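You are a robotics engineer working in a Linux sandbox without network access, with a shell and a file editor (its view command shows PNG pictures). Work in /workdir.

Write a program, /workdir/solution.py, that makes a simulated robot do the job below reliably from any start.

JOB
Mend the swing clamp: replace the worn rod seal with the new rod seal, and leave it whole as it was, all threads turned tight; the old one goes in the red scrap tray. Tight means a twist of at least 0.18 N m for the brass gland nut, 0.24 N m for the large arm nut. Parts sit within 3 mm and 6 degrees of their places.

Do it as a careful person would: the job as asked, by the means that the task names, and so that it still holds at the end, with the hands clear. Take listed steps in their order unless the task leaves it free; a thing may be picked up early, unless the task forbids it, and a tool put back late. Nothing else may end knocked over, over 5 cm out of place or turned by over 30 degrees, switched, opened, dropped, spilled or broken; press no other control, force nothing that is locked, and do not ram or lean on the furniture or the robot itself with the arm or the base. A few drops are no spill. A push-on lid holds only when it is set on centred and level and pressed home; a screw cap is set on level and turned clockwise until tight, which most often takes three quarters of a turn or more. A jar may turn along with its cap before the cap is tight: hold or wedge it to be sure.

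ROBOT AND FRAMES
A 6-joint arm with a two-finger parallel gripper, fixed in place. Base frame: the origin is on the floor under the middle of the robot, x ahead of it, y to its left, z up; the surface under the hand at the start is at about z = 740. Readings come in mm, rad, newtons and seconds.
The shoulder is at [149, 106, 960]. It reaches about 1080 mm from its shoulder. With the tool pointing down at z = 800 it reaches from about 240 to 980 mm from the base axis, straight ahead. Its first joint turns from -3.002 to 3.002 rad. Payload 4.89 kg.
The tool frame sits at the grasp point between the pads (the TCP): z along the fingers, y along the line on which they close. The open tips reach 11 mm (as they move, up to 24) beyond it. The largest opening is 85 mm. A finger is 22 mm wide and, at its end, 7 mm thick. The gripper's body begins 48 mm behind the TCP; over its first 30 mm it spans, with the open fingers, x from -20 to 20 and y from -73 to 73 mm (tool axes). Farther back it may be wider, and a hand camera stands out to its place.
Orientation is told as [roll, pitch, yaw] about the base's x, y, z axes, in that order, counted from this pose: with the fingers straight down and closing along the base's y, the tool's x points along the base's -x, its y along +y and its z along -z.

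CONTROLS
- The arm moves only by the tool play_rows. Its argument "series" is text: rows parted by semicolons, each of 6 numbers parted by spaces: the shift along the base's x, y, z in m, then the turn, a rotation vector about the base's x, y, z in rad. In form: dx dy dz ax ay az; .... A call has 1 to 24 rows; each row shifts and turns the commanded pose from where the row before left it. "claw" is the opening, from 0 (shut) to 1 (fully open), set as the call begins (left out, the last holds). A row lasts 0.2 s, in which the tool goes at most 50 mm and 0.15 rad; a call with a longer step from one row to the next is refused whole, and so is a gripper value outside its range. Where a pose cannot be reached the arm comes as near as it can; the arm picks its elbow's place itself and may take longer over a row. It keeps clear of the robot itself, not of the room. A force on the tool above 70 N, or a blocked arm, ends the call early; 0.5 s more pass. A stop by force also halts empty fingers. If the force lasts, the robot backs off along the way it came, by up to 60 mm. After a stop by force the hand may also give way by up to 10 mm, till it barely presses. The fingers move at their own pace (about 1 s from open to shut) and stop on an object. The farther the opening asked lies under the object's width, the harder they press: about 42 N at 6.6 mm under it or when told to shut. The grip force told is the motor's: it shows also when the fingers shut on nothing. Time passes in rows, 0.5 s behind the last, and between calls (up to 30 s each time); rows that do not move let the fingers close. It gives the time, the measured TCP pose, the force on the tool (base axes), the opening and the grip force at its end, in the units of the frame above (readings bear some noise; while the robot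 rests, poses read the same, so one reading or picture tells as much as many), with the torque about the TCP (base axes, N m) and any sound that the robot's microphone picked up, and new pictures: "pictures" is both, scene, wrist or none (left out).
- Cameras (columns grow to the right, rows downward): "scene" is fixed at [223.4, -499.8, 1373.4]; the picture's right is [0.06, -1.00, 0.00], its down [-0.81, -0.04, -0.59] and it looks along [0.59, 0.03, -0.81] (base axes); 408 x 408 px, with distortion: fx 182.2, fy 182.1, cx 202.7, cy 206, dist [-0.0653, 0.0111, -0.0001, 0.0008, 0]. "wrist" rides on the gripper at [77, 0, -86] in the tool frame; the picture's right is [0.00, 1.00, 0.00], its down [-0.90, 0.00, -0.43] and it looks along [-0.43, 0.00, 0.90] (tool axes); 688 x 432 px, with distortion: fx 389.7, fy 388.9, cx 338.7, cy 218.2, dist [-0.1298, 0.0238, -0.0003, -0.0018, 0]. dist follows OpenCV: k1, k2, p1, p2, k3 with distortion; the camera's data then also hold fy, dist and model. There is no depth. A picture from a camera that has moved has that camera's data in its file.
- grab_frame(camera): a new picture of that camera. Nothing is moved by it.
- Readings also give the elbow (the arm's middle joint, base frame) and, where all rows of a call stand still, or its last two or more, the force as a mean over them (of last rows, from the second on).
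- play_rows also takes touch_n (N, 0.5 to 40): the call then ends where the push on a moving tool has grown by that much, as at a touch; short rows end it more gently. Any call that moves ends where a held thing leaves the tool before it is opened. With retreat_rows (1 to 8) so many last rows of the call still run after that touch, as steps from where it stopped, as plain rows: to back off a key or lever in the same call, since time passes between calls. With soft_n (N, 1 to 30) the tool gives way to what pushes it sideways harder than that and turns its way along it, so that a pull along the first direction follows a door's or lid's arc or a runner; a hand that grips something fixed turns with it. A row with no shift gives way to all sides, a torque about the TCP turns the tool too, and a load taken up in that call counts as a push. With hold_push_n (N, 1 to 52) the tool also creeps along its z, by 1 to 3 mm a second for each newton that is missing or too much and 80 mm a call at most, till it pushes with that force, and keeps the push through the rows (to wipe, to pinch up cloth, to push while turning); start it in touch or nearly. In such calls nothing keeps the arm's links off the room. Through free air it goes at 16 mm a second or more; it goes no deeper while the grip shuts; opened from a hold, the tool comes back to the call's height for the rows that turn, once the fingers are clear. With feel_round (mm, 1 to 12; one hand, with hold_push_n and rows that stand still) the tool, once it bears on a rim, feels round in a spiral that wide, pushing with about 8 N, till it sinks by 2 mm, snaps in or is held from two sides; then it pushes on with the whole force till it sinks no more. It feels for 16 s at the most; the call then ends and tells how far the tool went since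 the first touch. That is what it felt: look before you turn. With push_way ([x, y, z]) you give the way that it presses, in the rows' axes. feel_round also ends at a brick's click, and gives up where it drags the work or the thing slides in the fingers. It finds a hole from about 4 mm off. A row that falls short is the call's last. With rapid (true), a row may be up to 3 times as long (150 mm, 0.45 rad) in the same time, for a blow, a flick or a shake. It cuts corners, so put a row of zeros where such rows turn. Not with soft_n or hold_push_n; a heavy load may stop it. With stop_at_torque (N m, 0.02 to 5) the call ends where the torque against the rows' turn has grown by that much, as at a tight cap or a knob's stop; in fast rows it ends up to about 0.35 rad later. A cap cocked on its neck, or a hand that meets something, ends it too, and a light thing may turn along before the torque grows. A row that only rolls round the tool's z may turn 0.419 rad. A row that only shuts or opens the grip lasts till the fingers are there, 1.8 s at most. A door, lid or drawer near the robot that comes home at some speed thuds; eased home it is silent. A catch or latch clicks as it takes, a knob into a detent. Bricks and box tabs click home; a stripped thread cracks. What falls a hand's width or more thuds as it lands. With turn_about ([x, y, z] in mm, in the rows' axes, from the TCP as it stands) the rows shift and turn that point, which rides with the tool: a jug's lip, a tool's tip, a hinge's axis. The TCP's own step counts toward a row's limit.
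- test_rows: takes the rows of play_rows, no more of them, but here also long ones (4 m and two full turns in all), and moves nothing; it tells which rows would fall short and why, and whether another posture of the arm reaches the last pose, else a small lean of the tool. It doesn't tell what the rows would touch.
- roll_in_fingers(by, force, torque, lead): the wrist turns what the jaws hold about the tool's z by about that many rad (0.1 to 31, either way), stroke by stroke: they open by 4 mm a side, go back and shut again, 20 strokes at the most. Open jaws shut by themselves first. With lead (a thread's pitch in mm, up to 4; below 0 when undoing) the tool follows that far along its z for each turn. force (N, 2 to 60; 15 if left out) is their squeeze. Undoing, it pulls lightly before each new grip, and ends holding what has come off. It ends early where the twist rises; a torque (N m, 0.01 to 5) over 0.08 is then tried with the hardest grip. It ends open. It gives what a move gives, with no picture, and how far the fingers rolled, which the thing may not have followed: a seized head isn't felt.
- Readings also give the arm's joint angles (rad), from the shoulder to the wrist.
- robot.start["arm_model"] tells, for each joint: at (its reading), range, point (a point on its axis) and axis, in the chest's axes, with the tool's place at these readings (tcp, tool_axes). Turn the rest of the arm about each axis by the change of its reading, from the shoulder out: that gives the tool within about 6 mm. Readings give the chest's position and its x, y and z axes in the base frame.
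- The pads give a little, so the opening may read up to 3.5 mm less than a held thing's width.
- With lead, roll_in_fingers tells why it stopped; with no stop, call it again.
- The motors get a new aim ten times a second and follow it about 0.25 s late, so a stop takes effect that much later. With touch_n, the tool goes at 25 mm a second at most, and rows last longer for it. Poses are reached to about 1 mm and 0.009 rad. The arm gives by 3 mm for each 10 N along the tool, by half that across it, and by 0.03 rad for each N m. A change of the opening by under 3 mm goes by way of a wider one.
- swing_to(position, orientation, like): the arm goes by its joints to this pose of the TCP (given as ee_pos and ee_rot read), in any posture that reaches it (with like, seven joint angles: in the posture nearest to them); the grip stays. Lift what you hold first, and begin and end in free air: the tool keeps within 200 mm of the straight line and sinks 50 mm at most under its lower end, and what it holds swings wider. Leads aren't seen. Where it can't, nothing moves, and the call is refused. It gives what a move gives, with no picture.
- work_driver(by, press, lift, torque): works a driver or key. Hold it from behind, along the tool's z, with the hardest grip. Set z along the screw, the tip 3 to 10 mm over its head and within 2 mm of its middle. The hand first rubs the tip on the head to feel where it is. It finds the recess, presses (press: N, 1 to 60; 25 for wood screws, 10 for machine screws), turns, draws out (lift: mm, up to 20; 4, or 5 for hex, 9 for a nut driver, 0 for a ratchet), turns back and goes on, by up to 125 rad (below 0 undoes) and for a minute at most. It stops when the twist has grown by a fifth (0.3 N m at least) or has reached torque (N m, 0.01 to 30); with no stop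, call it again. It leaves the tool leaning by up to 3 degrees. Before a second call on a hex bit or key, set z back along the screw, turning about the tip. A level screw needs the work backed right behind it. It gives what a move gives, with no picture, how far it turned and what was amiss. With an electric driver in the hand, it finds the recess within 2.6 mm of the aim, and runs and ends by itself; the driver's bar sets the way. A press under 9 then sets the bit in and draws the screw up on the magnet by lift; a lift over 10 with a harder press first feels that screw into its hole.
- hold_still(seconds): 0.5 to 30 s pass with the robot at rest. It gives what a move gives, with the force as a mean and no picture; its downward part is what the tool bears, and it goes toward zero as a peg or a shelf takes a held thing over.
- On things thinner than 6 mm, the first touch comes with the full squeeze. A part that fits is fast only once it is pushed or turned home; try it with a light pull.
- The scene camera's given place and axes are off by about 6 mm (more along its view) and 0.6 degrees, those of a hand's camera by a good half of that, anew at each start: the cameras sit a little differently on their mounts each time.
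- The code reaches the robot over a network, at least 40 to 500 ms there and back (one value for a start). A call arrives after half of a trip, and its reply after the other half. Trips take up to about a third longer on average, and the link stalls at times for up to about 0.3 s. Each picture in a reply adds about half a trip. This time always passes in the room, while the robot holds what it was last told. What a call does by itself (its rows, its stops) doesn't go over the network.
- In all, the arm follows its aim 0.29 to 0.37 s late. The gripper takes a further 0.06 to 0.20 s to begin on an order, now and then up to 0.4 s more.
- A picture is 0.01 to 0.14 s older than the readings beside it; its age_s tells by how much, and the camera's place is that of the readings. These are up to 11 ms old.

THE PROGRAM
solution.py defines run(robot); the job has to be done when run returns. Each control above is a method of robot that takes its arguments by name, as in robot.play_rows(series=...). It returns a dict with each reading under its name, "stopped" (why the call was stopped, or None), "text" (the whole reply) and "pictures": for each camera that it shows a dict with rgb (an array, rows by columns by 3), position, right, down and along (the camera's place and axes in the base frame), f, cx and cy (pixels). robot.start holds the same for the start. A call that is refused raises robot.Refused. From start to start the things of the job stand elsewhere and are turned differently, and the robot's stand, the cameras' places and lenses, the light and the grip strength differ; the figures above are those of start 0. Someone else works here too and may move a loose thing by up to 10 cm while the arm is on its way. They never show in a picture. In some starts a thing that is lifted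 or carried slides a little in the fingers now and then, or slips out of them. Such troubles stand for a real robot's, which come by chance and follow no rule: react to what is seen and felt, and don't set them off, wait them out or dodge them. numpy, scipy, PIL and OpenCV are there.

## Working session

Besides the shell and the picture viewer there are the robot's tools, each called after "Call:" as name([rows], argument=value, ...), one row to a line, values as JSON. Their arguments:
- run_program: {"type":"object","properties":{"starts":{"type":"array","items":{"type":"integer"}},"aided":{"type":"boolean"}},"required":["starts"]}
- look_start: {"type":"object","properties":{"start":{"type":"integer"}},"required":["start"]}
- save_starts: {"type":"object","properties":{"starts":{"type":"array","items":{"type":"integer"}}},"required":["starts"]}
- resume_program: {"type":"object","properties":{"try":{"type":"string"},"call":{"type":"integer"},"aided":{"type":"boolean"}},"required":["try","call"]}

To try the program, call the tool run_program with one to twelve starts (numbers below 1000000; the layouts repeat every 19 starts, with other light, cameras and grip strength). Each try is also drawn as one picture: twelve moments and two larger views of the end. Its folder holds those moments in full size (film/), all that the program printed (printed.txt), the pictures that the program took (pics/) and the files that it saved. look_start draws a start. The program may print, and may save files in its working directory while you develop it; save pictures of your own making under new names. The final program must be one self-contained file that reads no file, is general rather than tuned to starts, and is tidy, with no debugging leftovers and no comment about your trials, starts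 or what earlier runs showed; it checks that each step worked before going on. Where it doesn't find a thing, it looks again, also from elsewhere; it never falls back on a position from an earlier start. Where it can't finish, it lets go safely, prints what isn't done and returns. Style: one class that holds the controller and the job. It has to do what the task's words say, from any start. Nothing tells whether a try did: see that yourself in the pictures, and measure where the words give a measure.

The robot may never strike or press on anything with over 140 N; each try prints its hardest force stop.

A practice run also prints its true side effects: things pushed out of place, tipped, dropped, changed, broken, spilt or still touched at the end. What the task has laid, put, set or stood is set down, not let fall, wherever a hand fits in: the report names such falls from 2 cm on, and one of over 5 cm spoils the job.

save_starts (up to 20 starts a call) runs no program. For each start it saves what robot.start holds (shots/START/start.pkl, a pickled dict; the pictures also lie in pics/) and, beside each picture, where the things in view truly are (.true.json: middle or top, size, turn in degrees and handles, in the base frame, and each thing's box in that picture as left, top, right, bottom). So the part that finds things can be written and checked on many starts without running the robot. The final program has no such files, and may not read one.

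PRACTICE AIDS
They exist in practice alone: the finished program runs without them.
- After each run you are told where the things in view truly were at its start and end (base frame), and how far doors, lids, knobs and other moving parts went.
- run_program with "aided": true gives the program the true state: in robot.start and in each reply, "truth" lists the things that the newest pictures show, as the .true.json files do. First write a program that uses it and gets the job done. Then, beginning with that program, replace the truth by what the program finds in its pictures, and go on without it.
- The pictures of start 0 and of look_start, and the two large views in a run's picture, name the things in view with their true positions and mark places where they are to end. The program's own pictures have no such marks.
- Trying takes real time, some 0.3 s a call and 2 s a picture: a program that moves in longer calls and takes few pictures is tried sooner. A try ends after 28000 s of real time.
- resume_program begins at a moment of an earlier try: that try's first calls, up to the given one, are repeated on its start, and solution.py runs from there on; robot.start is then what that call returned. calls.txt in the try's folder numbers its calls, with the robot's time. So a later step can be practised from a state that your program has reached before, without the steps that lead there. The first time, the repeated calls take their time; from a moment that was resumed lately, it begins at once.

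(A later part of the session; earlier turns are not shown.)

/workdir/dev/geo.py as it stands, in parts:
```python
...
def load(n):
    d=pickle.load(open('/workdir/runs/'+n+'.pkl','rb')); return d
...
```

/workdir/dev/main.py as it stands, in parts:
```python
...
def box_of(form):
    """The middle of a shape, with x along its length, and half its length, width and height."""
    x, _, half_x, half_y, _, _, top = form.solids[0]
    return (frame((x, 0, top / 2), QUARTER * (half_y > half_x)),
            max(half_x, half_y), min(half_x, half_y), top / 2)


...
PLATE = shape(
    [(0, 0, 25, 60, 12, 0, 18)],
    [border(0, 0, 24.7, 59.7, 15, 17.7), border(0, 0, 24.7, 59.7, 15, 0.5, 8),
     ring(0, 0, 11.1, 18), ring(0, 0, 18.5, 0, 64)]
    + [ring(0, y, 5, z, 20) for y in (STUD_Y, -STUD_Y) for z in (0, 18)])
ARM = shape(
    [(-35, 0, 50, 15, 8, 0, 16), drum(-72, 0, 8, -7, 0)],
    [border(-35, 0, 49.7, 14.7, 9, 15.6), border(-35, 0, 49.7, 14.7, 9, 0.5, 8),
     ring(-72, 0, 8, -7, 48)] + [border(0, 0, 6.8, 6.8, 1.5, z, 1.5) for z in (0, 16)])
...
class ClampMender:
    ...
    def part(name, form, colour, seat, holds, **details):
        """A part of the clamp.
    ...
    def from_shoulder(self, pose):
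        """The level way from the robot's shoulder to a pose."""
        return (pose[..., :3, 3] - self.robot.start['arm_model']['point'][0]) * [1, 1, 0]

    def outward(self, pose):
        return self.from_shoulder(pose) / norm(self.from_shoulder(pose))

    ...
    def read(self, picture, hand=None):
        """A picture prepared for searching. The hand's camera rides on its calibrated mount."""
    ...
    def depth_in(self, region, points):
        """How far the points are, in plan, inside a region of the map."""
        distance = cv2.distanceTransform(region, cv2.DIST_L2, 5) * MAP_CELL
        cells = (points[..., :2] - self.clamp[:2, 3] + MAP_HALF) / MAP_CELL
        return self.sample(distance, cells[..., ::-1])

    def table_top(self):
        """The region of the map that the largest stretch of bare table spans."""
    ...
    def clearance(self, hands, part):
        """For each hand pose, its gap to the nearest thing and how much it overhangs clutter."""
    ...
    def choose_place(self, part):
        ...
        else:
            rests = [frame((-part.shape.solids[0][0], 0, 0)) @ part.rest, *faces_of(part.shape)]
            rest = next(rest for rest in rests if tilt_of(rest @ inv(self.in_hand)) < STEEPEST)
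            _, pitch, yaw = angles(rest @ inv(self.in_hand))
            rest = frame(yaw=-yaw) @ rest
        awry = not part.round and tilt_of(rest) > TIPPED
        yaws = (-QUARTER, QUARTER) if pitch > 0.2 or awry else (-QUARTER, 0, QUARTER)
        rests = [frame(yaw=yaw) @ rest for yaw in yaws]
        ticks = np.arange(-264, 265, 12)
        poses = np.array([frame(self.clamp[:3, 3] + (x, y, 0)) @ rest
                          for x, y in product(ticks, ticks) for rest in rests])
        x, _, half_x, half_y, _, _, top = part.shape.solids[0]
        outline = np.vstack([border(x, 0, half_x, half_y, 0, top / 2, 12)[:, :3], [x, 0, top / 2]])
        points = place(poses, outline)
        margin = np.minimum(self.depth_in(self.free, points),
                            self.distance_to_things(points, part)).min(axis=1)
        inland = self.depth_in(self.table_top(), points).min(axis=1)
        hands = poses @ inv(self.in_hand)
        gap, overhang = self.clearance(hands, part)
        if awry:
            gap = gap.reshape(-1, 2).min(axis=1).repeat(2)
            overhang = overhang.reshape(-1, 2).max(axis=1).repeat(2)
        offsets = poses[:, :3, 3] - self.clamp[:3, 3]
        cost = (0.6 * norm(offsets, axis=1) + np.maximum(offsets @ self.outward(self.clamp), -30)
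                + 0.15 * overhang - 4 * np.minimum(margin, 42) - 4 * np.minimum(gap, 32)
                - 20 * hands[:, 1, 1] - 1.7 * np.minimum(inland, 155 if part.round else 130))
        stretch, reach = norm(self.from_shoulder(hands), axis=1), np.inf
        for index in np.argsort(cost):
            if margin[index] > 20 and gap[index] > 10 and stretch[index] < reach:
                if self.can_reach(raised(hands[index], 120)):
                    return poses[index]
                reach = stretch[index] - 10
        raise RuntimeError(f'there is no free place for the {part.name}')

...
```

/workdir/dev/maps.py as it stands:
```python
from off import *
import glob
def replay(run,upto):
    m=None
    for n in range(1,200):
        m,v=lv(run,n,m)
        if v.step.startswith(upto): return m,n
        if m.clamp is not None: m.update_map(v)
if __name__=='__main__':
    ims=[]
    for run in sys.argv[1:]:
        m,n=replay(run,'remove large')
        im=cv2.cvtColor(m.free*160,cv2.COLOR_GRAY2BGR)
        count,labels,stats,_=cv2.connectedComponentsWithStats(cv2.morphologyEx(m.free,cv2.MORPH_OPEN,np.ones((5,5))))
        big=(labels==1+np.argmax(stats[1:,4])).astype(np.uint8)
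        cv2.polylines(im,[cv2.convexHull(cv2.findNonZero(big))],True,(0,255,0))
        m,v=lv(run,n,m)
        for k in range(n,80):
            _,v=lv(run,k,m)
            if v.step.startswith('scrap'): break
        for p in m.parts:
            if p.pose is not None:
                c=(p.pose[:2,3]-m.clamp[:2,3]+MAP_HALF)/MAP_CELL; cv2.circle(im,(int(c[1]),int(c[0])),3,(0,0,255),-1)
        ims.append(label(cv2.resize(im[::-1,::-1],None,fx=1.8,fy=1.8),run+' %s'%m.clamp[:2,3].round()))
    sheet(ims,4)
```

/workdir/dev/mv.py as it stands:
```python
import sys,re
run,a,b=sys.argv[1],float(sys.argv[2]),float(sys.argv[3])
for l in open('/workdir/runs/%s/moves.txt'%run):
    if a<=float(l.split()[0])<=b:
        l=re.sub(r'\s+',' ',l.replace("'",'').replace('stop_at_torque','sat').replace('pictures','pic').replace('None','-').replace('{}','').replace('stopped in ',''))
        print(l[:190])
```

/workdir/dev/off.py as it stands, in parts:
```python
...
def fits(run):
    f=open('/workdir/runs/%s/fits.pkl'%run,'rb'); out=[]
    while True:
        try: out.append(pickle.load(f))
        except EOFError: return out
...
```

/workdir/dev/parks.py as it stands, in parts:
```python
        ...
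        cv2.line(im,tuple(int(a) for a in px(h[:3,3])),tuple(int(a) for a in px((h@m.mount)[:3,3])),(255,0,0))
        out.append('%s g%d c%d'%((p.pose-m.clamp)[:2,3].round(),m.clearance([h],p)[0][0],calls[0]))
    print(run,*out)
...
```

View /workdir/pics/m.png

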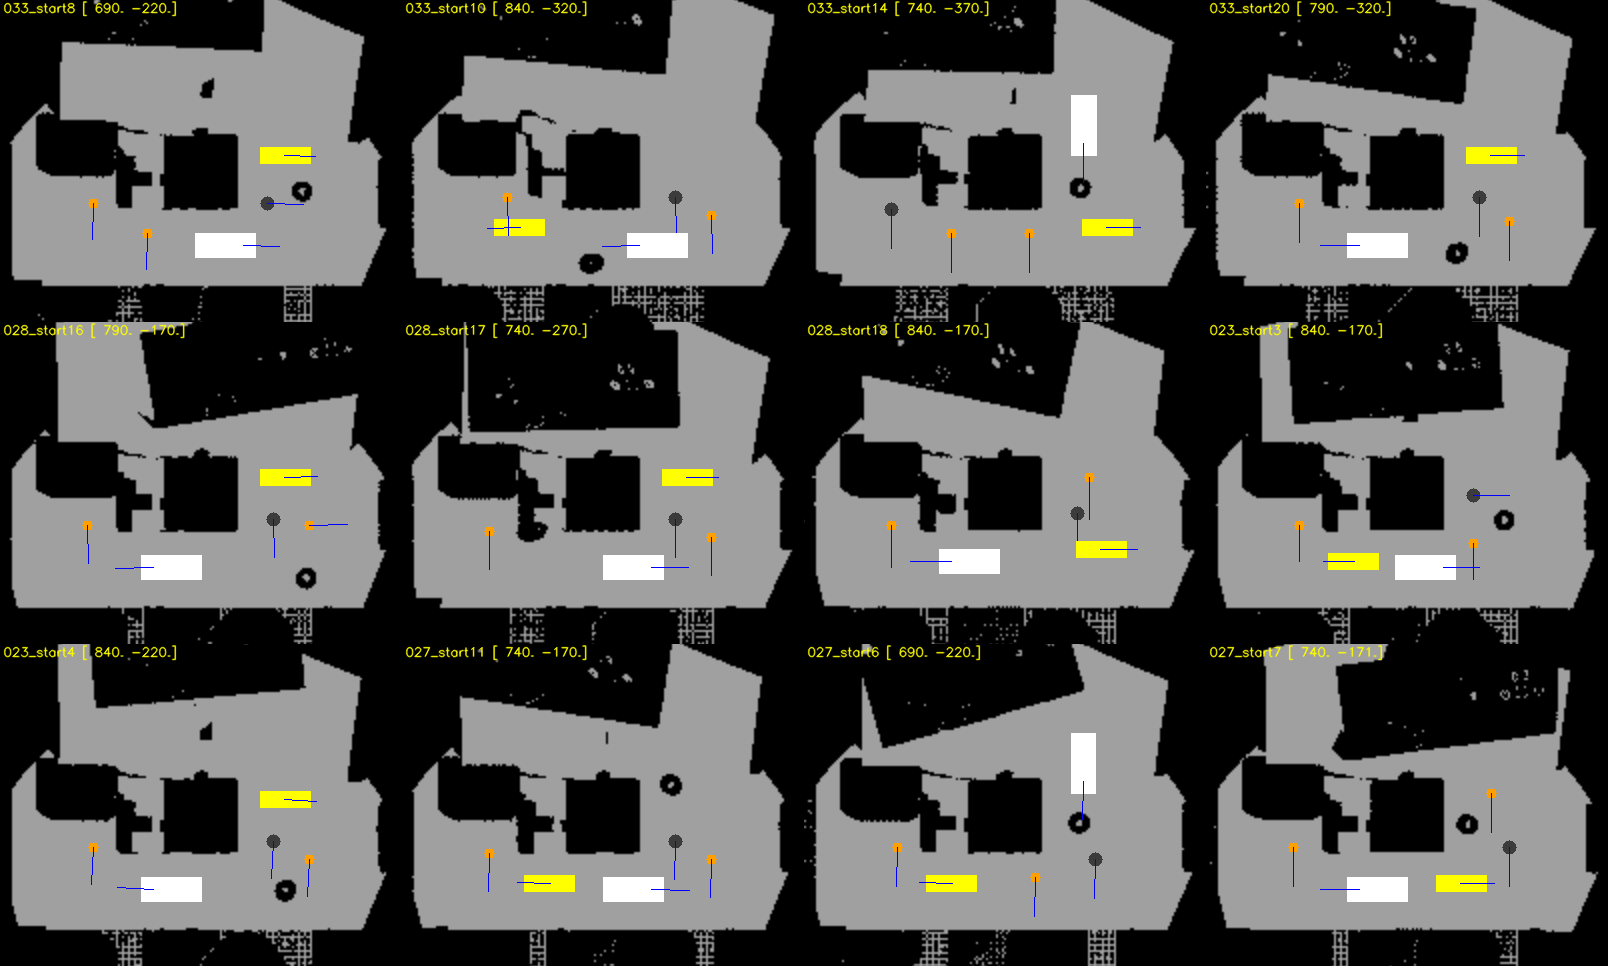

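```bash
cd /workdir/dev && python3 - <<'E'
p='main.py'; s=open(p).read()
a=s[s.index("        cost = (0.6 * norm(offsets"):s.index("        stretch, reach = norm(self.from_shoulder(hands)")]
b="""        cost = (0.3 * norm(offsets, axis=1) + 0.4 * offsets @ self.outward(self.clamp)
                + 0.15 * overhang - 4 * np.minimum(margin, 40) - 4 * np.minimum(gap, 28)
                - 20 * hands[:, 1, 1] - 2 * np.minimum(inland, 165 if part.round else 140))
"""
s=s.replace(a,b).replace("np.arange(-264, 265, 12)","np.arange(-300, 301, 12)")
open(p,'w').write(s)
t=open('parks.py').read()
t=t.replace("""out.append('%s g%d c%d'%((p.pose-m.clamp)[:2,3].round(),m.clearance([h],p)[0][0],calls[0]))""","""out.append('e%d g%d o%d c%d |'%(m.depth_in(m.table_top(),(p.pose@box_of(p.shape)[0])[None,None,:3,3])[0,0],m.clearance([h],p)[0][0],m.clearance([h],p)[1][0],calls[0]))""")
open('parks.py','w').write(t)
E
python3 parks.py 033_start8 033_start10 033_start14 033_start20 028_start16 028_start17 028_start18 023_start3 023_start4 027_start11 027_start6 027_start7 2>&1 | tail -12
```

```text
033_start8 e152 g48 o7 c1 | e189 g30 o0 c1 | e180 g31 o59 c1 | e201 g36 o0 c1 | e96 g32 o0 c1 |
033_start10 e192 g31 o0 c1 | e132 g37 o0 c1 | e180 g21 o17 c3 | e108 g34 o5 c3 | e136 g42 o0 c3 |
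033_start14 e153 g51 o0 c1 | e189 g31 o0 c1 | e108 g50 o0 c3 | e155 g26 o0 c3 | e84 g27 o2 c1 |
033_start20 e192 g31 o0 c1 | e187 g29 o0 c1 | e168 g40 o34 c1 | e120 g30 o0 c1 | e96 g26 o1 c1 |
028_start16 e192 g31 o0 c1 | e182 g29 o0 c1 | e164 g40 o38 c1 | e156 g33 o0 c1 | e96 g32 o0 c1 |
028_start17 e192 g31 o0 c1 | e188 g29 o0 c1 | e152 g36 o16 c1 | e151 g30 o0 c1 | e84 g27 o8 c1 |
028_start18 e192 g31 o0 c1 | e192 g29 o0 c1 | e152 g54 o8 c1 | e152 g30 o0 c1 | e96 g32 o0 c1 |
023_start3 e204 g26 o36 c1 | e108 g54 o0 c1 | e164 g33 o38 c1 | e180 g30 o54 c1 | e96 g32 o0 c1 |
023_start4 e196 g31 o18 c1 | e190 g29 o0 c1 | e164 g37 o38 c1 | e207 g32 o48 c1 | e88 g28 o1 c4 |
027_start11 e192 g31 o0 c1 | e120 g33 o0 c1 | e152 g51 o8 c1 | e168 g25 o0 c1 | e96 g32 o0 c1 |
027_start6 e152 g51 o7 c1 | e132 g28 o0 c1 | e196 g33 o63 c1 | e204 g28 o0 c1 | e96 g32 o0 c1 |
027_start7 e152 g51 o11 c1 | e136 g32 o0 c1 | e175 g30 o39 c1 | e162 g23 o3 c1 | e96 g32 o0 c1 |
```

View /workdir/pics/m.png

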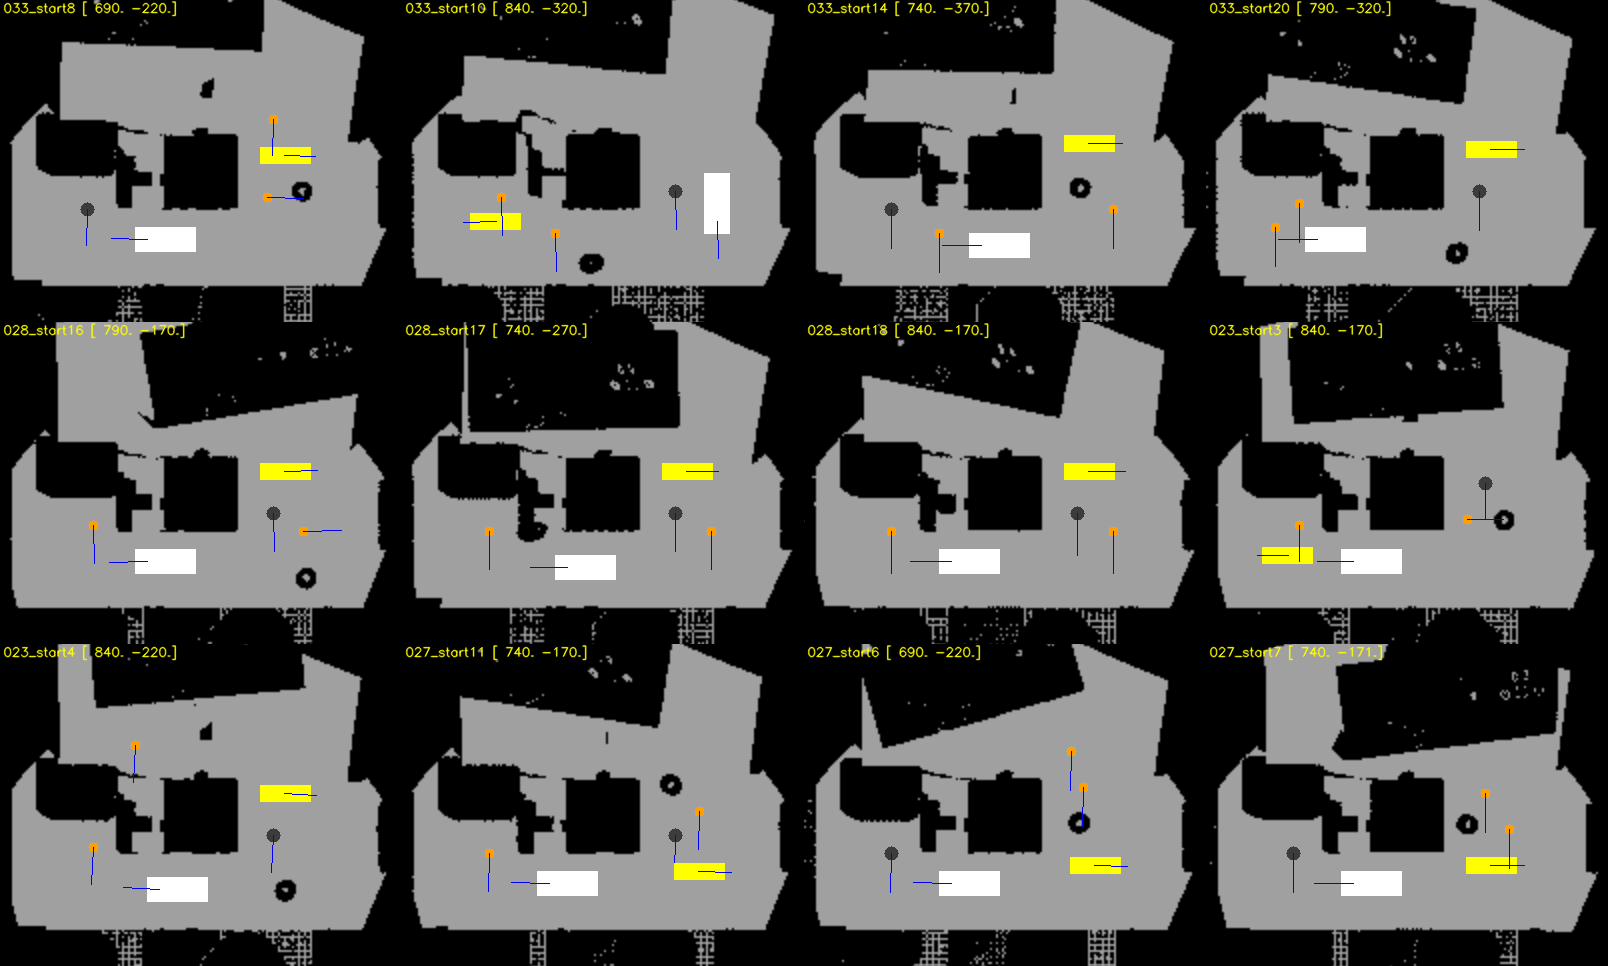

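```bash
cd /workdir && cat dev/main.py dev/wrap.py dev/wrap_flip.py > solution.py
```

```text
(no output)
```

Call:
run_program(starts=[11,17], aided=true)

```text
start 11: the program ran to its end; ended at 4127 s after 1971 calls; force stops 0; side effects: none; picture: runs/035_start11/film.png
truly, at the start (base frame, mm): new rod seal middle [777.0, -310.0, 749.0], turned 63.0 degrees; gland plate middle [740.0, -170.0, 815.0], turned -90.0 degrees; clamp arm middle [705.0, -170.0, 871.0], turned -90.0 degrees; brass gland nut middle [740.0, -124.0, 833.0], turned -90.0 degrees; brass gland nut middle [740.0, -216.0, 833.0], turned -90.0 degrees; large arm nut middle [740.0, -170.0, 893.0], turned -90.0 degrees; scrap top [760.0, 70.0, 744.0], turned -90.0 degrees; red scrap tray middle [760.0, 70.0, 755.0], turned -90.0 degrees
truly, at the end (base frame, mm): new rod seal middle [777.0, -310.0, 749.0], turned 63.0 degrees; gland plate middle [740.0, -170.0, 815.0], turned -90.0 degrees; clamp arm middle [667.0, -314.0, 748.0], turned 90.0 degrees; brass gland nut middle [740.0, -124.0, 833.0], turned -90.0 degrees; brass gland nut middle [740.0, -216.0, 833.0], turned -90.0 degrees; large arm nut middle [655.0, -26.0, 750.0], turned 158.0 degrees; scrap top [760.0, 70.0, 744.0], turned -90.0 degrees; red scrap tray middle [760.0, 70.0, 755.0], turned -90.0 degrees
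Setback: the clamp arm cannot be brought upright.
Setback: the clamp arm cannot be brought upright.
Setback: the clamp arm cannot be brought upright.
Setback: the clamp arm cannot be brought upright.
Setback: the clamp arm cannot be brought upright.
Setback: the clamp arm cannot be brought upright.
Setback: the clamp arm cannot be brought upright.
Setback: the clamp arm cannot be brought upright.

start 17: the program ran to its end; ended at 2107 s after 1030 calls; force stops 0; side effects: none; picture: runs/035_start17/film.png
truly, at the start (base frame, mm): new rod seal middle [644.0, -137.0, 749.0], turned -81.0 degrees; gland plate middle [740.0, -270.0, 815.0], turned -90.0 degrees; clamp arm middle [705.0, -270.0, 871.0], turned -90.0 degrees; brass gland nut middle [740.0, -224.0, 833.0], turned -90.0 degrees; brass gland nut middle [740.0, -316.0, 833.0], turned -90.0 degrees; large arm nut middle [740.0, -270.0, 893.0], turned -90.0 degrees; scrap top [760.0, -30.0, 744.0], turned -90.0 degrees; red scrap tray middle [760.0, -30.0, 755.0], turned -90.0 degrees
truly, at the end (base frame, mm): new rod seal middle [644.0, -137.0, 749.0], turned -81.0 degrees; gland plate middle [656.0, -546.0, 800.0], turned -90.0 degrees; clamp arm middle [765.0, -450.0, 748.0], turned 0.0 degrees; brass gland nut middle [639.0, -477.0, 749.0], turned -44.0 degrees; brass gland nut middle [655.0, -54.0, 749.0], turned 35.0 degrees; large arm nut middle [679.0, -413.0, 750.0], turned 158.0 degrees; worn rod seal middle [740.0, -270.0, 809.0], turned -90.0 degrees; scrap top [760.0, -30.0, 744.0], turned -90.0 degrees; red scrap tray middle [760.0, -30.0, 755.0], turned -90.0 degrees; leaflet middle [941.0, -211.0, 873.0], turned -89.0 degrees
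Setback: there is no room to grip the gland plate.
Setback: there is no room to grip the gland plate.
Setback: there is no room to grip the gland plate.
Setback: there is no room to grip the gland plate.
Setback: there is no room to grip the gland plate.
Setback: there is no room to grip the gland plate.
Setback: there is no room to grip the gland plate.
Setback: there is no room to grip the gland plate.
```

```bash
cd /workdir; for s in 11 17; do echo == $s; grep -v share runs/035_start$s/log.txt | grep -v "  fit" | sed -n '/LAY/,$p' | grep -v "slid" | awk '/PLACE/{if(p)next;p=1;print;next}{p=0;print}' | awk '/SPOT/{if(q)next;q=1;print;next}{q=0;print}' | sed 's/  */ /g' | cut -c1-170 | head -42; done
```

```text
== 11
 174 LAY clamp arm 2
 174 PLACE clamp arm [ 643.82 -303.34 740.83] [0. 0.1 0.99] hand [0. 0.1 1.57]
 198 SPOT v15 clamp arm True (array([ 643.74, -338.03, 751.9 ]), array([0. , 0.1 , 0.99])) [([644.0, -338.0, 748.0], 0.0, 6)]
 222 GRIP clamp arm [ 643.61 -365.86 774.05] [ 0. 0.7 -1.58]
 256 PLACE clamp arm [643.75 61.66 754.53] [0. 1. 0.] hand [-0. -0.77 -1.57]
 289 SPOT v21 clamp arm True (array([643.28, 59.23, 789.82]), array([-0.02, 1. , -0. ])) [([643.0, 55.0, 790.0], 0.0, 90)]
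 310 GRIP clamp arm [643.29 40.13 820.28] [-0. -0.77 1.58]
 338 PLACE clamp arm [ 571.65 -111.34 755.53] [ 0. 0. -1.] hand [-0. 0.8 -1.57]
 387 LAID
 387 STEP pick_up clamp arm calls 116
 395 SPOT v29 clamp arm True (array([ 586.09, -157.53, 742.32]), array([-0.19, -0.06, 0.98])) [([584.0, -158.0, 751.0], 180.0, 180)]
 417 GRIP clamp arm [ 583.3 -127.6 765.61] [-0.07 0.8 1.52]
 449 PLACE clamp arm [643.67 61.66 824.53] [0.01 1. 0. ] hand [-0. -0.77 1.57]
 480 SPOT v35 clamp arm True (array([643.73, 69.21, 789.22]), array([-0.03, 1. , -0. ])) [([643.0, 65.0, 790.0], -179.0, 90)]
 501 GRIP clamp arm [642.5 88.55 820.29] [ 0.01 -0.77 -1.54]
 534 PLACE clamp arm [ 643.87 -373.34 740.83] [ 0. -0.1 0.99] hand [-0.01 0.9 -1.57]
 568 SPOT v41 clamp arm True (array([ 644.05, -343.11, 752.59]), array([ 0. , -0.1 , 0.99])) [([645.0, -342.0, 748.0], -179.0, 6)]
 588 GRIP clamp arm [ 644.35 -344.34 768.67] [-0. 0.1 -1.55]
 619 LAY clamp arm 1
 619 PLACE clamp arm [ 703.78 -315.34 740.83] [0. 0.1 0.99] hand [0. 0.11 1.57]
 649 SPOT v47 clamp arm True (array([ 703.15, -349.89, 752.64]), array([-0. , 0.1 , 0.99])) [([704.0, -350.0, 748.0], 0.0, 6)]
 670 GRIP clamp arm [ 703.72 -378.1 774.06] [ 0. 0.7 -1.57]
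 705 PLACE clamp arm [ 631.78 -366.34 754.53] [-0. -1. 0.] hand [-0.01 -0.77 1.57]
 741 SPOT v53 clamp arm True (array([ 633.1 , -374.51, 790.47]), array([-0.02, -1. , 0.01])) [([631.0, -370.0, 790.0], -179.0, 90)]
 764 GRIP clamp arm [ 646.38 -374.42 812.54] [-0.01 1.02 -0.03]
 794 PLACE clamp arm [ 575.69 -135.36 754.53] [1. 0. 0.] hand [ 0. -0.55 1.57]
 823 LAID
 823 STEP pick_up clamp arm calls 239
 830 SPOT v59 clamp arm True (array([ 589.76, -161.51, 748.75]), array([0.96, 0. , 0.27])) [([580.0, -158.0, 755.0], 61.0, 90)]
 855 GRIP clamp arm [ 583.11 -127.15 768.57] [0. 0.8 1.58]
 885 PLACE clamp arm [611.76 57.71 824.53] [ 1. -0.01 0. ] hand [-0. -0.77 1.57]
 917 SPOT v65 clamp arm True (array([620.13, 57.89, 787.24]), array([ 1. , 0.02, -0. ])) [([616.0, 58.0, 790.0], 90.0, 90)]
 938 GRIP clamp arm [640.36 57.27 810.82] [-0. 1.02 -0. ]
 968 PLACE clamp arm [ 632.76 -314.33 740.83] [-0.1 0. 0.99] hand [ 0. -0.65 -0. ]
 999 SPOT v71 clamp arm True (array([ 665.13, -314.04, 752.65]), array([-0.1 , -0. , 0.99])) [([666.0, -314.0, 748.0], 90.0, 6)]
 1022 GRIP clamp arm [ 663.85 -314.06 770.07] [ 0. -0.1 0. ]
 1052 PLACE clamp arm [ 644.76 -386.3 740.83] [-0.1 0. 0.99] hand [ 0. -0.11 -0. ]
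 1081 SPOT v77 clamp arm True (array([ 677.91, -386.11, 752.39]), array([-0.1 , -0. , 0.99])) [([679.0, -386.0, 748.0], 90.0, 6)]
 1101 GRIP clamp arm [ 676.49 -386.06 770.04] [ 0. -0.1 0.01]
 1133 PLACE clamp arm [ 632.76 -314.43 740.83] [-0.1 -0. 0.99] hand [ 0. -0.1 0. ]
 1162 SPOT v83 clamp arm True (array([ 666.1 , -314.86, 752.47]), array([-0.1 , -0. , 0.99])) [([667.0, -315.0, 748.0], 90.0, 6)]
 1185 GRIP clamp arm [ 664.63 -314.66 770.1 ] [ 0. -0.1 0.01]
== 17
 593 LAY gland plate 2
 593 PLACE gland plate [ 571.99 -281.82 739.18] [0. 0. 1.] hand [0.01 0. 1.57]
 621 SPOT v22 gland plate True (array([ 571.48, -282.56, 749.07]), array([0., 0., 1.])) [([572.0, -283.0, 749.0], 90.0, 0)]
 641 GRIP gland plate [ 571.88 -313.75 764.51] [ 0.03 0.8 -1.54]
 670 PLACE gland plate [619.96 -2.82 799.18] [0. 1. 0.] hand [-0.01 -0.77 -1.57]
 703 SPOT v28 gland plate True (array([652.24, 6.74, 764.24]), array([-0., -1., 0.])) [([620.0, 7.0, 800.0], 89.0, 90)]
 758 GRIP gland plate [619.41 -9.41 830.8 ] [ 0. -0.77 1.56]
 782 PLACE gland plate [ 559.99 -245.82 757.18] [ 0. -0. -1.] hand [0.01 0.8 1.57]
 807 LAID
 807 STEP pick_up gland plate calls 284
 814 SPOT v38 gland plate True (array([ 571.19, -256.78, 748.74]), array([ 0., 0., -1.])) [([572.0, -257.0, 749.0], -90.0, 180)]
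 834 GRIP gland plate [ 571.42 -287.72 763.4 ] [ 0.06 0.79 -1.53]
 864 PLACE gland plate [608.02 -2.82 799.18] [-0. 1. 0.] hand [ 0.01 -0.77 1.57]
 902 SPOT v44 gland plate True (array([630.52, 6. , 764.03]), array([-0., 1., 0.])) [([608.0, 6.0, 800.0], -90.0, 90)]
 987 GRIP gland plate [607.45 22.81 830.52] [-0. -0.77 -1.56]
 1016 PLACE gland plate [ 571.99 -317.82 739.18] [0. 0. 1.] hand [ 0. 0.8 -1.57]
 1047 SPOT v58 gland plate True (array([ 571.51, -318.57, 748.86]), array([0., 0., 1.])) [([572.0, -319.0, 749.0], -90.0, 0)]
 1065 GRIP gland plate [ 572.18 -353.26 761.94] [-0.02 -0.01 1.58]
 1089 LAY gland plate 1
 1089 PLACE gland plate [ 559.99 -125.82 739.18] [0. 0. 1.] hand [-0. -0. -1.57]
 1119 SPOT v64 gland plate True (array([ 480.22, -314.4 , 779.09]), array([1. , 0. , 0.03])) [([562.0, -127.0, 749.0], 90.0, 0)]
 1170 GRIP gland plate [ 561.6 -157.62 764.35] [ 0.03 0.8 -1.55]
 1200 PLACE gland plate [608. -2.82 799.18] [-0. 1. 0.] hand [-0. -0.77 -1.57]
 1232 SPOT v74 gland plate True (array([604.07, 5.14, 799.4 ]), array([-0.02, 1. , -0. ])) [([607.0, 5.0, 800.0], 89.0, 90)]
 1283 GRIP gland plate [632.24 4.97 822.98] [-0. 1.02 -0.02]
 1309 PLACE gland plate [ 574.99 -269.8 764.18] [ 1. -0. 0.] hand [ 0. -0.55 -1.57]
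 1324 LAY failed the gland plate slipped out of the fingers
 1324 RECOVER
 1329 STEP pick_up gland plate calls 455
 1335 SPOT v84 gland plate True (array([ 584.47, -238.71, 770.41]), array([0.96, 0.29, 0.05])) [([586.0, -238.0, 765.0], -73.0, 90)]
 1353 GRIP gland plate [ 576.16 -206.52 785.65] [0. 0.8 1.87]
 1377 PLACE gland plate [598.99 -41.84 799.18] [1. 0. 0.] hand [ 0. -0.77 1.57]
 1408 SPOT v90 gland plate True (array([610.02, -37.66, 795.46]), array([1., 0., 0.])) [([608.0, -38.0, 800.0], 0.0, 90)]
 1424 GRIP gland plate [625.76 -37.26 821.77] [0. 1.02 0.01]
 1450 PLACE gland plate [ 571.99 -257.82 739.18] [0. 0. 1.] hand [-0. -0.55 1.57]
 1487 SPOT v96 gland plate True (array([ 571.36, -256.93, 748.9 ]), array([0., 0., 1.])) [([572.0, -257.0, 749.0], 90.0, 0)]
 1504 GRIP gland plate [ 571.76 -291.87 762.54] [-0.02 -0. 1.57]
 1530 LAY gland plate -1
 1530 PLACE gland plate [ 583.99 -425.82 739.18] [0. 0. 1.] hand [-0. -0. 1.57]
 1568 SPOT v103 gland plate True (array([572.74, -41.29, 748.88]), array([0., 0., 1.])) [([573.0, -41.0, 749.0], -91.0, 0)]
 1588 GRIP gland plate [572.73 -72.25 764.18] [ 0.03 0.8 -1.56]
 1621 PLACE gland plate [ 656.03 -566.82 799.18] [-0. 1. 0.] hand [ 0. -0.77 -1.57]
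```

```bash
cd /workdir && grep -v share runs/035_start17/log.txt | grep -v "  fit" | awk '$1>1600 && $1<1760' | sed 's/  */ /g' | cut -c1-170; cd dev; cat > hyp.py <<'E'
from off import *
import collections
run=sys.argv[1]; F=fits(run); by=collections.defaultdict(list)
for n,who,name,pose,q in F:
    if name in('ARM','PLATE') and who=='match_lying': by[n,name].append((q,pose))
for (n,name),L in by.items():
    if len(L)<12 or n>int(sys.argv[2]): continue
    form={'ARM':ARM,'PLATE':PLATE}[name]; best={}
    for q,p in L:
        b=p@box_of(form)[0]; k='up' if p[2,2]>.7 else 'back' if p[2,2]<-.7 else 'end' if abs(b[2,0])>.7 else 'side%+d'%np.sign(p[0,2]+1e-3*p[1,2] if abs(p[0,2])>.5 else p[1,2])
        best[k]=max(best.get(k,0),q)
    d=pickle.load(open('/workdir/runs/%s/v%03d.pkl'%(run,n),'rb')); t=[t for t in d['truth'] if t['name'][:7] in({'ARM':'clamp a','PLATE':'gland p'}[name],)]
    print(n,name,len(L),t and (t[0]['tilt'],t[0]['centre'][2]),' '.join('%s %.2f'%kv for kv in sorted(best.items(),key=lambda kv:-kv[1])))
E
python3 hyp.py 035_start11 76; python3 hyp.py 035_start17 115
```

```text
 1621 PLACE gland plate [ 656.03 -566.82 799.18] [-0. 1. 0.] hand [ 0. -0.77 -1.57]
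 1631 slid gland plate True [-0.43 0.06 -0.32 0. -0.42 0. ]
 1631 PLACE gland plate [ 656.03 -566.82 799.18] [-0. 1. 0.] hand [ 0. -0.77 -1.57]
 1654 SPOT v109 gland plate True (array([ 651.79, -556.83, 799.71]), array([-0.05, 1. , 0. ])) [([655.0, -557.0, 800.0], -91.0, 90)]
 1671 SPOT v110 brass gland nut True (array([ 668.46, -497.84, 748.19]), array([0., 0., 1.])) [([668.0, -498.0, 749.0], -44.0, 0)]
 1671 SPOT v110 gland plate True (array([ 655.1 , -557.14, 799.8 ]), array([0.01, 1. , 0. ])) [([655.0, -557.0, 800.0], -91.0, 90)]
 1671 GRIP gland plate [ 633.25 -557.09 832.94] [ 0. -0.77 -0.01]
 1695 PLACE gland plate [ 574.99 -257.86 764.18] [1. 0. 0.] hand [-0. 0.8 -1.57]
 1698 LAY failed the gland plate slipped out of the fingers
 1698 RECOVER
 1699 STEP pick_up gland plate calls 582
 1702 SPOT v114 gland plate True (array([ 673.77, -499.67, 748.15]), array([-0., 0., -1.])) []
 1723 SPOT v115 brass gland nut True (array([ 639.25, -477.41, 748.17]), array([0., 0., 1.])) []
 1723 SPOT v115 clamp arm True (array([ 763.4 , -449.4 , 752.07]), array([-0. , 0.1 , 0.99])) []
 1723 SPOT v115 large arm nut True (array([ 678.97, -413.12, 749.18]), array([0., 0., 1.])) []
 1723 SPOT v115 gland plate True (array([ 674.4 , -499.61, 747.44]), array([-0., 0., -1.])) []
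 1723 GRIP gland plate [ 667.49 -519.44 762.24] [ 0. -0. -1.91]
 1756 PLACE gland plate [ 571.99 -341.82 757.18] [-0. -0. -1.] hand [-0. 0. -1.57]
15 ARM 163 (6, 748.0) up 0.94 side-1 0.70 side+1 0.61 back 0.57
18 ARM 124 (6, 748.0) up 0.91 back 0.65 side-1 0.61 side+1 0.50
21 ARM 189 (90, 790.0) end 0.85 side-1 0.64 up 0.60 side+1 0.56 back 0.51
24 ARM 147 (90, 790.0) end 0.80 side-1 0.51 side+1 0.43 up 0.40 back 0.38
29 ARM 166 (180, 751.0) up 0.98 back 0.85 side-1 0.74 side+1 0.68
32 ARM 143 (180, 751.0) up 0.99 back 0.88 side-1 0.61 side+1 0.53
35 ARM 187 (90, 790.0) end 0.89 side-1 0.71 side+1 0.58 up 0.58 back 0.52
38 ARM 144 (90, 790.0) end 0.80 side+1 0.43 side-1 0.41 up 0.33 back 0.33
41 ARM 158 (6, 748.0) up 0.99 side-1 0.71 side+1 0.59 back 0.59
44 ARM 129 (6, 748.0) up 0.92 back 0.66 side-1 0.62 side+1 0.51
47 ARM 158 (6, 748.0) up 0.90 side-1 0.71 side+1 0.58 back 0.57
50 ARM 143 (6, 748.0) up 0.90 back 0.63 side-1 0.61 side+1 0.50
53 ARM 161 (90, 790.0) end 0.83 side+1 0.56 side-1 0.43 up 0.42 back 0.34
56 ARM 116 (90, 790.0) end 0.76 side+1 0.43 side-1 0.31 up 0.24 back 0.23
59 ARM 175 (90, 755.0) side+1 0.98 side-1 0.65 back 0.54 up 0.50
62 ARM 132 (90, 755.0) side+1 0.84 side-1 0.70 back 0.44 up 0.42
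65 ARM 143 (90, 790.0) end 0.81 up 0.55 side-1 0.47 back 0.46 side+1 0.42
68 ARM 147 (90, 790.0) end 0.78 up 0.44 side+1 0.41 back 0.38 side-1 0.37
71 ARM 174 (6, 748.0) up 0.93 side+1 0.75 side-1 0.70 back 0.54
74 ARM 141 (6, 748.0) up 0.94 back 0.60 side-1 0.44 side+1 0.42
22 PLATE 80 (0, 749.0) up 0.84 back 0.52 side+1 0.37 side-1 0.34
25 PLATE 59 (0, 749.0) up 0.81 back 0.53 side-1 0.51 side+1 0.24
28 PLATE 73 (90, 800.0) side-1 0.82 end 0.80 side+1 0.77 up 0.39 back 0.30
31 PLATE 76 (90, 800.0) up 0.49 side-1 0.42 back 0.40 side+1 0.37
32 PLATE 85 (90, 800.0) end 0.94 side+1 0.83 side-1 0.58 up 0.50 back 0.49
35 PLATE 75 (90, 800.0) end 0.83 up 0.44 back 0.44 side+1 0.44 side-1 0.41
38 PLATE 83 (180, 749.0) back 0.89 up 0.77 side+1 0.51 side-1 0.34
41 PLATE 59 (180, 749.0) back 0.88 up 0.76 side+1 0.39 side-1 0.23
44 PLATE 75 (90, 800.0) side+1 0.84 end 0.81 side-1 0.78 up 0.32 back 0.31
47 PLATE 79 (90, 800.0) up 0.49 side-1 0.47 back 0.44 side+1 0.42
48 PLATE 84 (90, 800.0) end 0.91 side+1 0.85 side-1 0.54 back 0.54 up 0.50
51 PLATE 70 (90, 800.0) up 0.45 back 0.42 side-1 0.40 side+1 0.32 end 0.31
52 PLATE 62 (90, 800.0) end 0.87 side-1 0.57 up 0.44 back 0.42 side+1 0.42
55 PLATE 78 (90, 800.0) end 0.80 up 0.44 side-1 0.44 side+1 0.42 back 0.39
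58 PLATE 79 (0, 749.0) up 0.88 back 0.54 side+1 0.33 side-1 0.32
61 PLATE 57 (0, 749.0) up 0.83 back 0.51 side-1 0.49 side+1 0.20
64 PLATE 79 (0, 749.0) side+1 0.89 up 0.81 side-1 0.60 back 0.51
67 PLATE 58 (0, 749.0) side+1 0.33 side-1 0.33 up 0.30 back 0.25
68 PLATE 78 (0, 749.0) up 0.94 side+1 0.66 back 0.55 side-1 0.53
71 PLATE 57 (0, 749.0) up 0.84 back 0.54 side-1 0.37 side+1 0.28
74 PLATE 79 (90, 800.0) end 0.91 side+1 0.83 side-1 0.76 back 0.35 up 0.32
77 PLATE 74 (90, 800.0) up 0.45 back 0.41 side-1 0.39 side+1 0.34 end 0.34
78 PLATE 83 (90, 800.0) end 0.95 side+1 0.68 side-1 0.60 back 0.55 up 0.48
81 PLATE 68 (90, 800.0) end 0.82 up 0.44 back 0.40 side-1 0.40 side+1 0.35
84 PLATE 79 (90, 765.0) side+1 0.92 side-1 0.79 up 0.42 back 0.36
87 PLATE 57 (90, 765.0) side+1 0.86 side-1 0.70 up 0.24 back 0.24
90 PLATE 60 (90, 800.0) end 0.82 back 0.32 up 0.31 side-1 0.29 side+1 0.28
93 PLATE 63 (90, 800.0) end 0.76 side+1 0.34 back 0.33 up 0.32 side-1 0.28
96 PLATE 73 (0, 749.0) up 0.86 back 0.55 side+1 0.36 side-1 0.32
99 PLATE 60 (0, 749.0) up 0.84 back 0.57 side+1 0.27 side-1 0.22
103 PLATE 76 (0, 749.0) up 0.86 back 0.55 side+1 0.38 side-1 0.32
106 PLATE 73 (0, 749.0) up 0.84 back 0.50 side+1 0.46 side-1 0.38
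109 PLATE 74 (90, 800.0) end 0.76 up 0.52 side+1 0.49 back 0.46 side-1 0.42
112 PLATE 84 (90, 800.0) end 0.81 side-1 0.57 back 0.41 side+1 0.40 up 0.40
114 PLATE 83 [] back 0.93 up 0.79 side+1 0.50 side-1 0.40 end 0.00
```

```bash
cd /workdir && python3 dev/mv.py 035_start17 1296 1326 | cut -c1-175; echo; python3 dev/mv.py 035_start17 1684 1699 | cut -c1-175; echo; python3 dev/mv.py 035_start17 1364 1392 | cut -c1-175;  grep -v share runs/035_start17/log.txt | grep -v "  fit" | awk '$1>1756 && $1<1960' | sed 's/  */ /g' | cut -c1-150 | head -24
```

```text
 1297 17 68 {touch_n: 8} aim [632.24 4.97 867.98] [-0. 1.02 -0.02] err [ 1.66 -0.07 -0.38 1.51 -1.4 0.53] F [-0.08, -0.08, 0.12] M [0.06, 0.0, 0.01] w 68.4 g 0.0 
 1298 3 - aim [632.24 4.97 867.98] [-0. 1.02 -0.02] err [ 0.66 -0.37 -0.18 1.51 -1.4 0.53] F [-0.37, 0.01, 0.05] M [0.02, -0.02, 0.02] w 68.4 g 0.0 
 1299 1 - {pic: wrist} aim [632.24 4.97 867.98] [-0. 1.02 -0.02] err [ 0.66 -0.37 -0.18 1.51 -1.4 0.53] F [-0.03, -0.1, -0.17] M [0.04, 0.02, -0.03] w 68.4 g 0.1 
 1302 7 - {touch_n: 8} aim [631.95 4.41 847.77] [-0. 1.02 -0.04] err [-1.25 -0.11 1.33 1.48 -1.43 -2.29] F [0.24, 0.23, -0.04] M [0.0, 0.01, -0.03] w 68.4 g 0.0 
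 1303 3 - aim [631.95 4.41 847.77] [-0. 1.02 -0.04] err [ 0.55 0.19 -0.37 1.48 -1.43 -2.29] F [0.08, 0.26, -0.14] M [-0.03, 0.0, -0.02] w 68.4 g 0.2 
 1305 7 - {touch_n: 4.0} aim [631.95 4.41 822.77] [-0. 1.02 -0.04] err [ 0.65 -0.71 0.53 1.55 0.57 -2.29] F [0.0, -0.7, 0.4] M [-0.01, 0.01, 0.02] w 68.4 g 0.1 
 1307 1 0 aim [631.95 4.41 822.77] [-0. 1.02 -0.04] err [ 0.75 -0.61 0.63 2.59 0.53 -2. ] F [0.21, 0.01, 0.25] M [0.01, 0.02, -0.04] w 18.2 g 47.4 
 1309 3 - {touch_n: 15} aim [631.95 4.41 837.77] [-0. 1.02 -0.04] err [ 1.75 -0.51 -0.27 -0.42 3.65 -3.88] F [0.7, -0.4, -1.9] M [0.0, -0.07, 0.02] w 18.2 g 47.0 
 1311 4 - aim [631.95 4.41 988.13] [-0. 1.02 -0.04] err [ 1.15 1.29 0.07 -0.46 2.65 -3.88] F [0.1, 0.1, -2.9] M [-0.02, -0.08, 0.0] w 18.2 g 46.7 
 1318 25 - aim [ 583.91 -245.64 955.11] [ 0. -0.55 -1.57] err [-0.71 -0.56 1.19 3.37 -2.27 -1.82] F [-0.34, -0.2, -2.28] M [0.03, 0.0, -0.02] w 18.2 g 46.6 
 1319 3 - aim [ 583.91 -245.64 955.11] [ 0. -0.55 -1.57] err [ 0.29 -0.76 -0.51 2.37 -3.98 -0.78] F [-0.21, 0.09, -2.46] M [0.02, 0.02, -0.02] w 18.2 g 46.9 
 1320 1 - {pic: wrist} aim [ 583.91 -245.64 955.11] [ 0. -0.55 -1.57] err [ 0.29 -0.76 -0.51 3.37 -2.27 -1.82] F [0.23, 0.12, -2.13] M [0.05, 0.0, -0.01] w 18.2 g 46.8 
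 1324 29 - {touch_n: 8} aim [ 583.99 -247.24 882.37] [ 0. -0.56 -1.57] err [ 1.11 -1.36 0.03 7.4 -3.95 -2.75] F [-0.2, 0.1, -0.2] M [-0.02, 0.02, 0.01] w 0.0 g 34.1 row 17: th
 1326 1 12.0 aim [ 585.1 -248.6 882.4] [ 0.01 -0.56 -1.58] err [-0.1 0. 0.2 0. 0. 0. ] F [0.12, 0.13, 0.03] M [0.05, 0.04, -0.02] w 12.1 g 0.1 

 1686 15 68 {touch_n: 8} aim [ 633.25 -557.09 877.94] [ 0. -0.77 -0.01] err [ 0.35 0.39 -1.24 6.38 -3.52 -2.01] F [-0.08, 0.0, 0.08] M [-0.02, -0.01, 0.02] w 68.2 g 0.1 
 1687 1 - {pic: wrist} aim [ 633.25 -557.09 877.94] [ 0. -0.77 -0.01] err [ 0.35 0.39 -1.14 6.38 -3.52 -2.01] F [0.3, 0.04, 0.13] M [0.01, 0.03, -0.01] w 68.2 g 0.1 
 1689 7 - {touch_n: 8} aim [ 629.67 -557.02 858. ] [ 0. -0.77 0.05] err [ 0.73 0.32 -0.7 5.11 -2.19 -1.84] F [-0.03, 0.11, -0.11] M [-0.01, 0.0, -0.01] w 68.2 g 0.0 
 1692 7 - {touch_n: 4.0} aim [ 629.67 -557.02 833. ] [ 0. -0.77 0.05] err [ 0.73 0.12 -0.5 5.16 -3.19 -1.84] F [-0.2, 1.0, -0.1] M [0.01, 0.01, 0.0] w 68.2 g 0.0 
 1694 1 0 aim [ 629.67 -557.02 833. ] [ 0. -0.77 0.05] err [ 0.73 0.02 -0.4 4.45 -3.22 -0.54] F [0.11, -0.03, 0.28] M [-0.04, 0.03, 0.03] w 17.8 g 46.7 
 1695 3 - {touch_n: 15} aim [ 629.67 -557.02 848. ] [ 0. -0.77 0.05] err [ 0.93 0.72 -1.6 6.44 -0.12 -0.45] F [-0.7, -0.8, -2.4] M [0.02, 0.07, -0.01] w 17.8 g 46.7 
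 1698 4 - aim [ 629.6 -555.7 994.8] [ 0.01 -0.78 0.05] err [0. 0. 0. 0. 0. 0.] F [-0.7, 0.3, 0.8] M [0.01, -0.01, -0.03] w 0.1 g 38.1 row 4: the held thing left the tool; the 
 1699 1 12.1 aim [ 629.6 -555.7 994.8] [ 0.01 -0.78 0.05] err [ 0. 0. -0.1 0. 0. 0. ] F [0.24, -0.08, 0.07] M [0.01, 0.0, -0.01] w 12.3 g 0.0 

 1368 25 68 {touch_n: 8} aim [ 576.16 -206.52 830.65] [0. 0.8 1.87] err [ 0.44 -0.58 -0.35 4.23 -0.16 -1.73] F [0.36, 0.03, -0.05] M [-0.02, 0.02, 0.01] w 67.9 g 0.0 
 1369 1 - {pic: wrist} aim [ 576.16 -206.52 830.65] [0. 0.8 1.87] err [ 0.44 -0.58 -0.35 4.23 -0.16 -1.73] F [0.03, 0.02, -0.02] M [-0.04, 0.01, 0.0] w 67.9 g 0.1 
 1371 6 - {touch_n: 8} aim [ 578.19 -212.43 814.38] [-0.08 0.76 1.81] err [-0.09 -0.47 -0.18 2.44 -2.34 -1.47] F [0.11, -0.08, 0.1] M [0.01, -0.02, 0.03] w 67.9 g 0.0 
 1373 7 - {touch_n: 4.0} aim [ 578.19 -212.43 789.38] [-0.08 0.76 1.81] err [ 0.71 -0.37 -0.08 3.06 -0.69 -0.84] F [0.5, 0.6, -0.1] M [0.02, -0.04, 0.0] w 67.9 g 0.0 
 1375 1 0 aim [ 578.19 -212.43 789.38] [-0.08 0.76 1.81] err [ 0.51 -0.27 0.02 1.75 0.49 -2.22] F [-0.44, -0.08, 0.38] M [-0.04, 0.06, -0.03] w 18.0 g 46.3 
 1377 3 - {touch_n: 15} aim [ 578.19 -212.43 804.38] [-0.08 0.76 1.81] err [-0.39 -0.67 -0.28 4.04 -0.45 -0.84] F [0.5, -0.7, -2.1] M [0.06, 0.02, 0.0] w 18.0 g 46.7 
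 1379 4 - aim [ 578.19 -212.43 954. ] [-0.08 0.76 1.81] err [-1.49 -0.97 -0.2 5.98 0.02 -0.85] F [0.7, 0.0, -2.6] M [0.07, 0.0, 0.01] w 18.0 g 46.8 
 1383 16 - aim [608.12 -63.55 996.69] [ 0. -0.77 1.57] err [-1.22 -0.85 -0.29 -0.47 1.27 -5.56] F [0.04, 0.47, -1.9] M [-0.05, -0.03, 0.01] w 18.0 g 47.3 
 1384 3 - aim [608.12 -63.55 996.69] [ 0. -0.77 1.57] err [ 0.68 -0.55 -0.59 2.53 -3.74 -0.45] F [-0.04, -0.09, -2.44] M [-0.02, 0.0, 0.0] w 18.0 g 46.6 
 1385 1 - {pic: wrist} aim [608.12 -63.55 996.69] [ 0. -0.77 1.57] err [ 0.68 -0.55 -0.49 2.53 -3.74 -0.45] F [0.08, -0.16, -2.43] M [0.01, 0.0, 0.01] w 18.0 g 46.8 
 1764 slid gland plate True [ 0.04 0.21 -0.46 0. 0. 0. ]
 1764 PLACE gland plate [ 571.99 -341.82 757.18] [-0. -0. -1.] hand [-0. 0. -1.57]
 1786 SPOT v120 gland plate True (array([ 570.68, -342.22, 748.74]), array([ 0., 0., -1.])) [([571.0, -342.0, 749.0], 90.0, 180)]
 1804 SPOT v121 gland plate True (array([ 571.4 , -342.27, 746.79]), array([ 0., 0., -1.])) [([571.0, -342.0, 749.0], 90.0, 180)]
 1804 GRIP gland plate [ 571.6 -373.2 763.18] [ 0. 0.8 -1.56]
 1834 PLACE gland plate [ 655.97 -536.82 799.18] [ 0. -1. 0.] hand [ 0. -0.78 -1.57]
 1842 slid gland plate True [ 0.6 -0.11 -2.55 -0. -0.45 -0. ]
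 1842 PLACE gland plate [ 655.97 -536.82 799.18] [ 0. -1. 0.] hand [ 0. -0.77 -1.57]
 1865 SPOT v126 gland plate True (array([ 652.23, -545.72, 800.9 ]), array([-0.05, -1. , -0. ])) [([656.0, -546.0, 800.0], -90.0, 90)]
 1885 SPOT v127 brass gland nut True (array([ 639.35, -477.25, 748.19]), array([0., 0., 1.])) [([639.0, -477.0, 749.0], -44.0, 0)]
 1885 SPOT v127 gland plate True (array([ 655.53, -545.49, 799.41]), array([-0.01, -1. , -0. ])) [([656.0, -546.0, 800.0], -90.0, 90)]
 1885 PRINT Setback: there is no room to grip the gland plate.
 1885 RECOVER
 1896 SPOT v130 gland plate True (array([ 653.52, -545.57, 799.47]), array([-0.03, -1. , -0. ])) [([656.0, -546.0, 800.0], -90.0, 90)]
 1916 SPOT v131 brass gland nut True (array([ 639.27, -477.23, 748.19]), array([0., 0., 1.])) [([639.0, -477.0, 749.0], -44.0, 0)]
 1916 SPOT v131 gland plate True (array([ 655.52, -545.27, 799.66]), array([-0., -1., -0.])) [([656.0, -546.0, 800.0], -90.0, 90)]
 1916 PRINT Setback: there is no room to grip the gland plate.
 1916 RECOVER
 1928 SPOT v134 gland plate True (array([ 654.7 , -545.65, 799.73]), array([-0.01, -1. , -0. ])) [([656.0, -546.0, 800.0], -90.0, 90)]
 1947 SPOT v135 brass gland nut True (array([ 639.17, -477.43, 748.19]), array([0., 0., 1.])) [([639.0, -477.0, 749.0], -44.0, 0)]
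 1947 SPOT v135 gland plate True (array([ 655.63, -545.55, 799.52]), array([-0., -1., -0.])) [([656.0, -546.0, 800.0], -90.0, 90)]
 1947 PRINT Setback: there is no room to grip the gland plate.
 1947 RECOVER
 1959 SPOT v138 gland plate True (array([ 653.73, -545.56, 799.74]), array([-0.01, -1. , -0. ])) [([656.0, -546.0, 800.0], -90.0, 90)]
```

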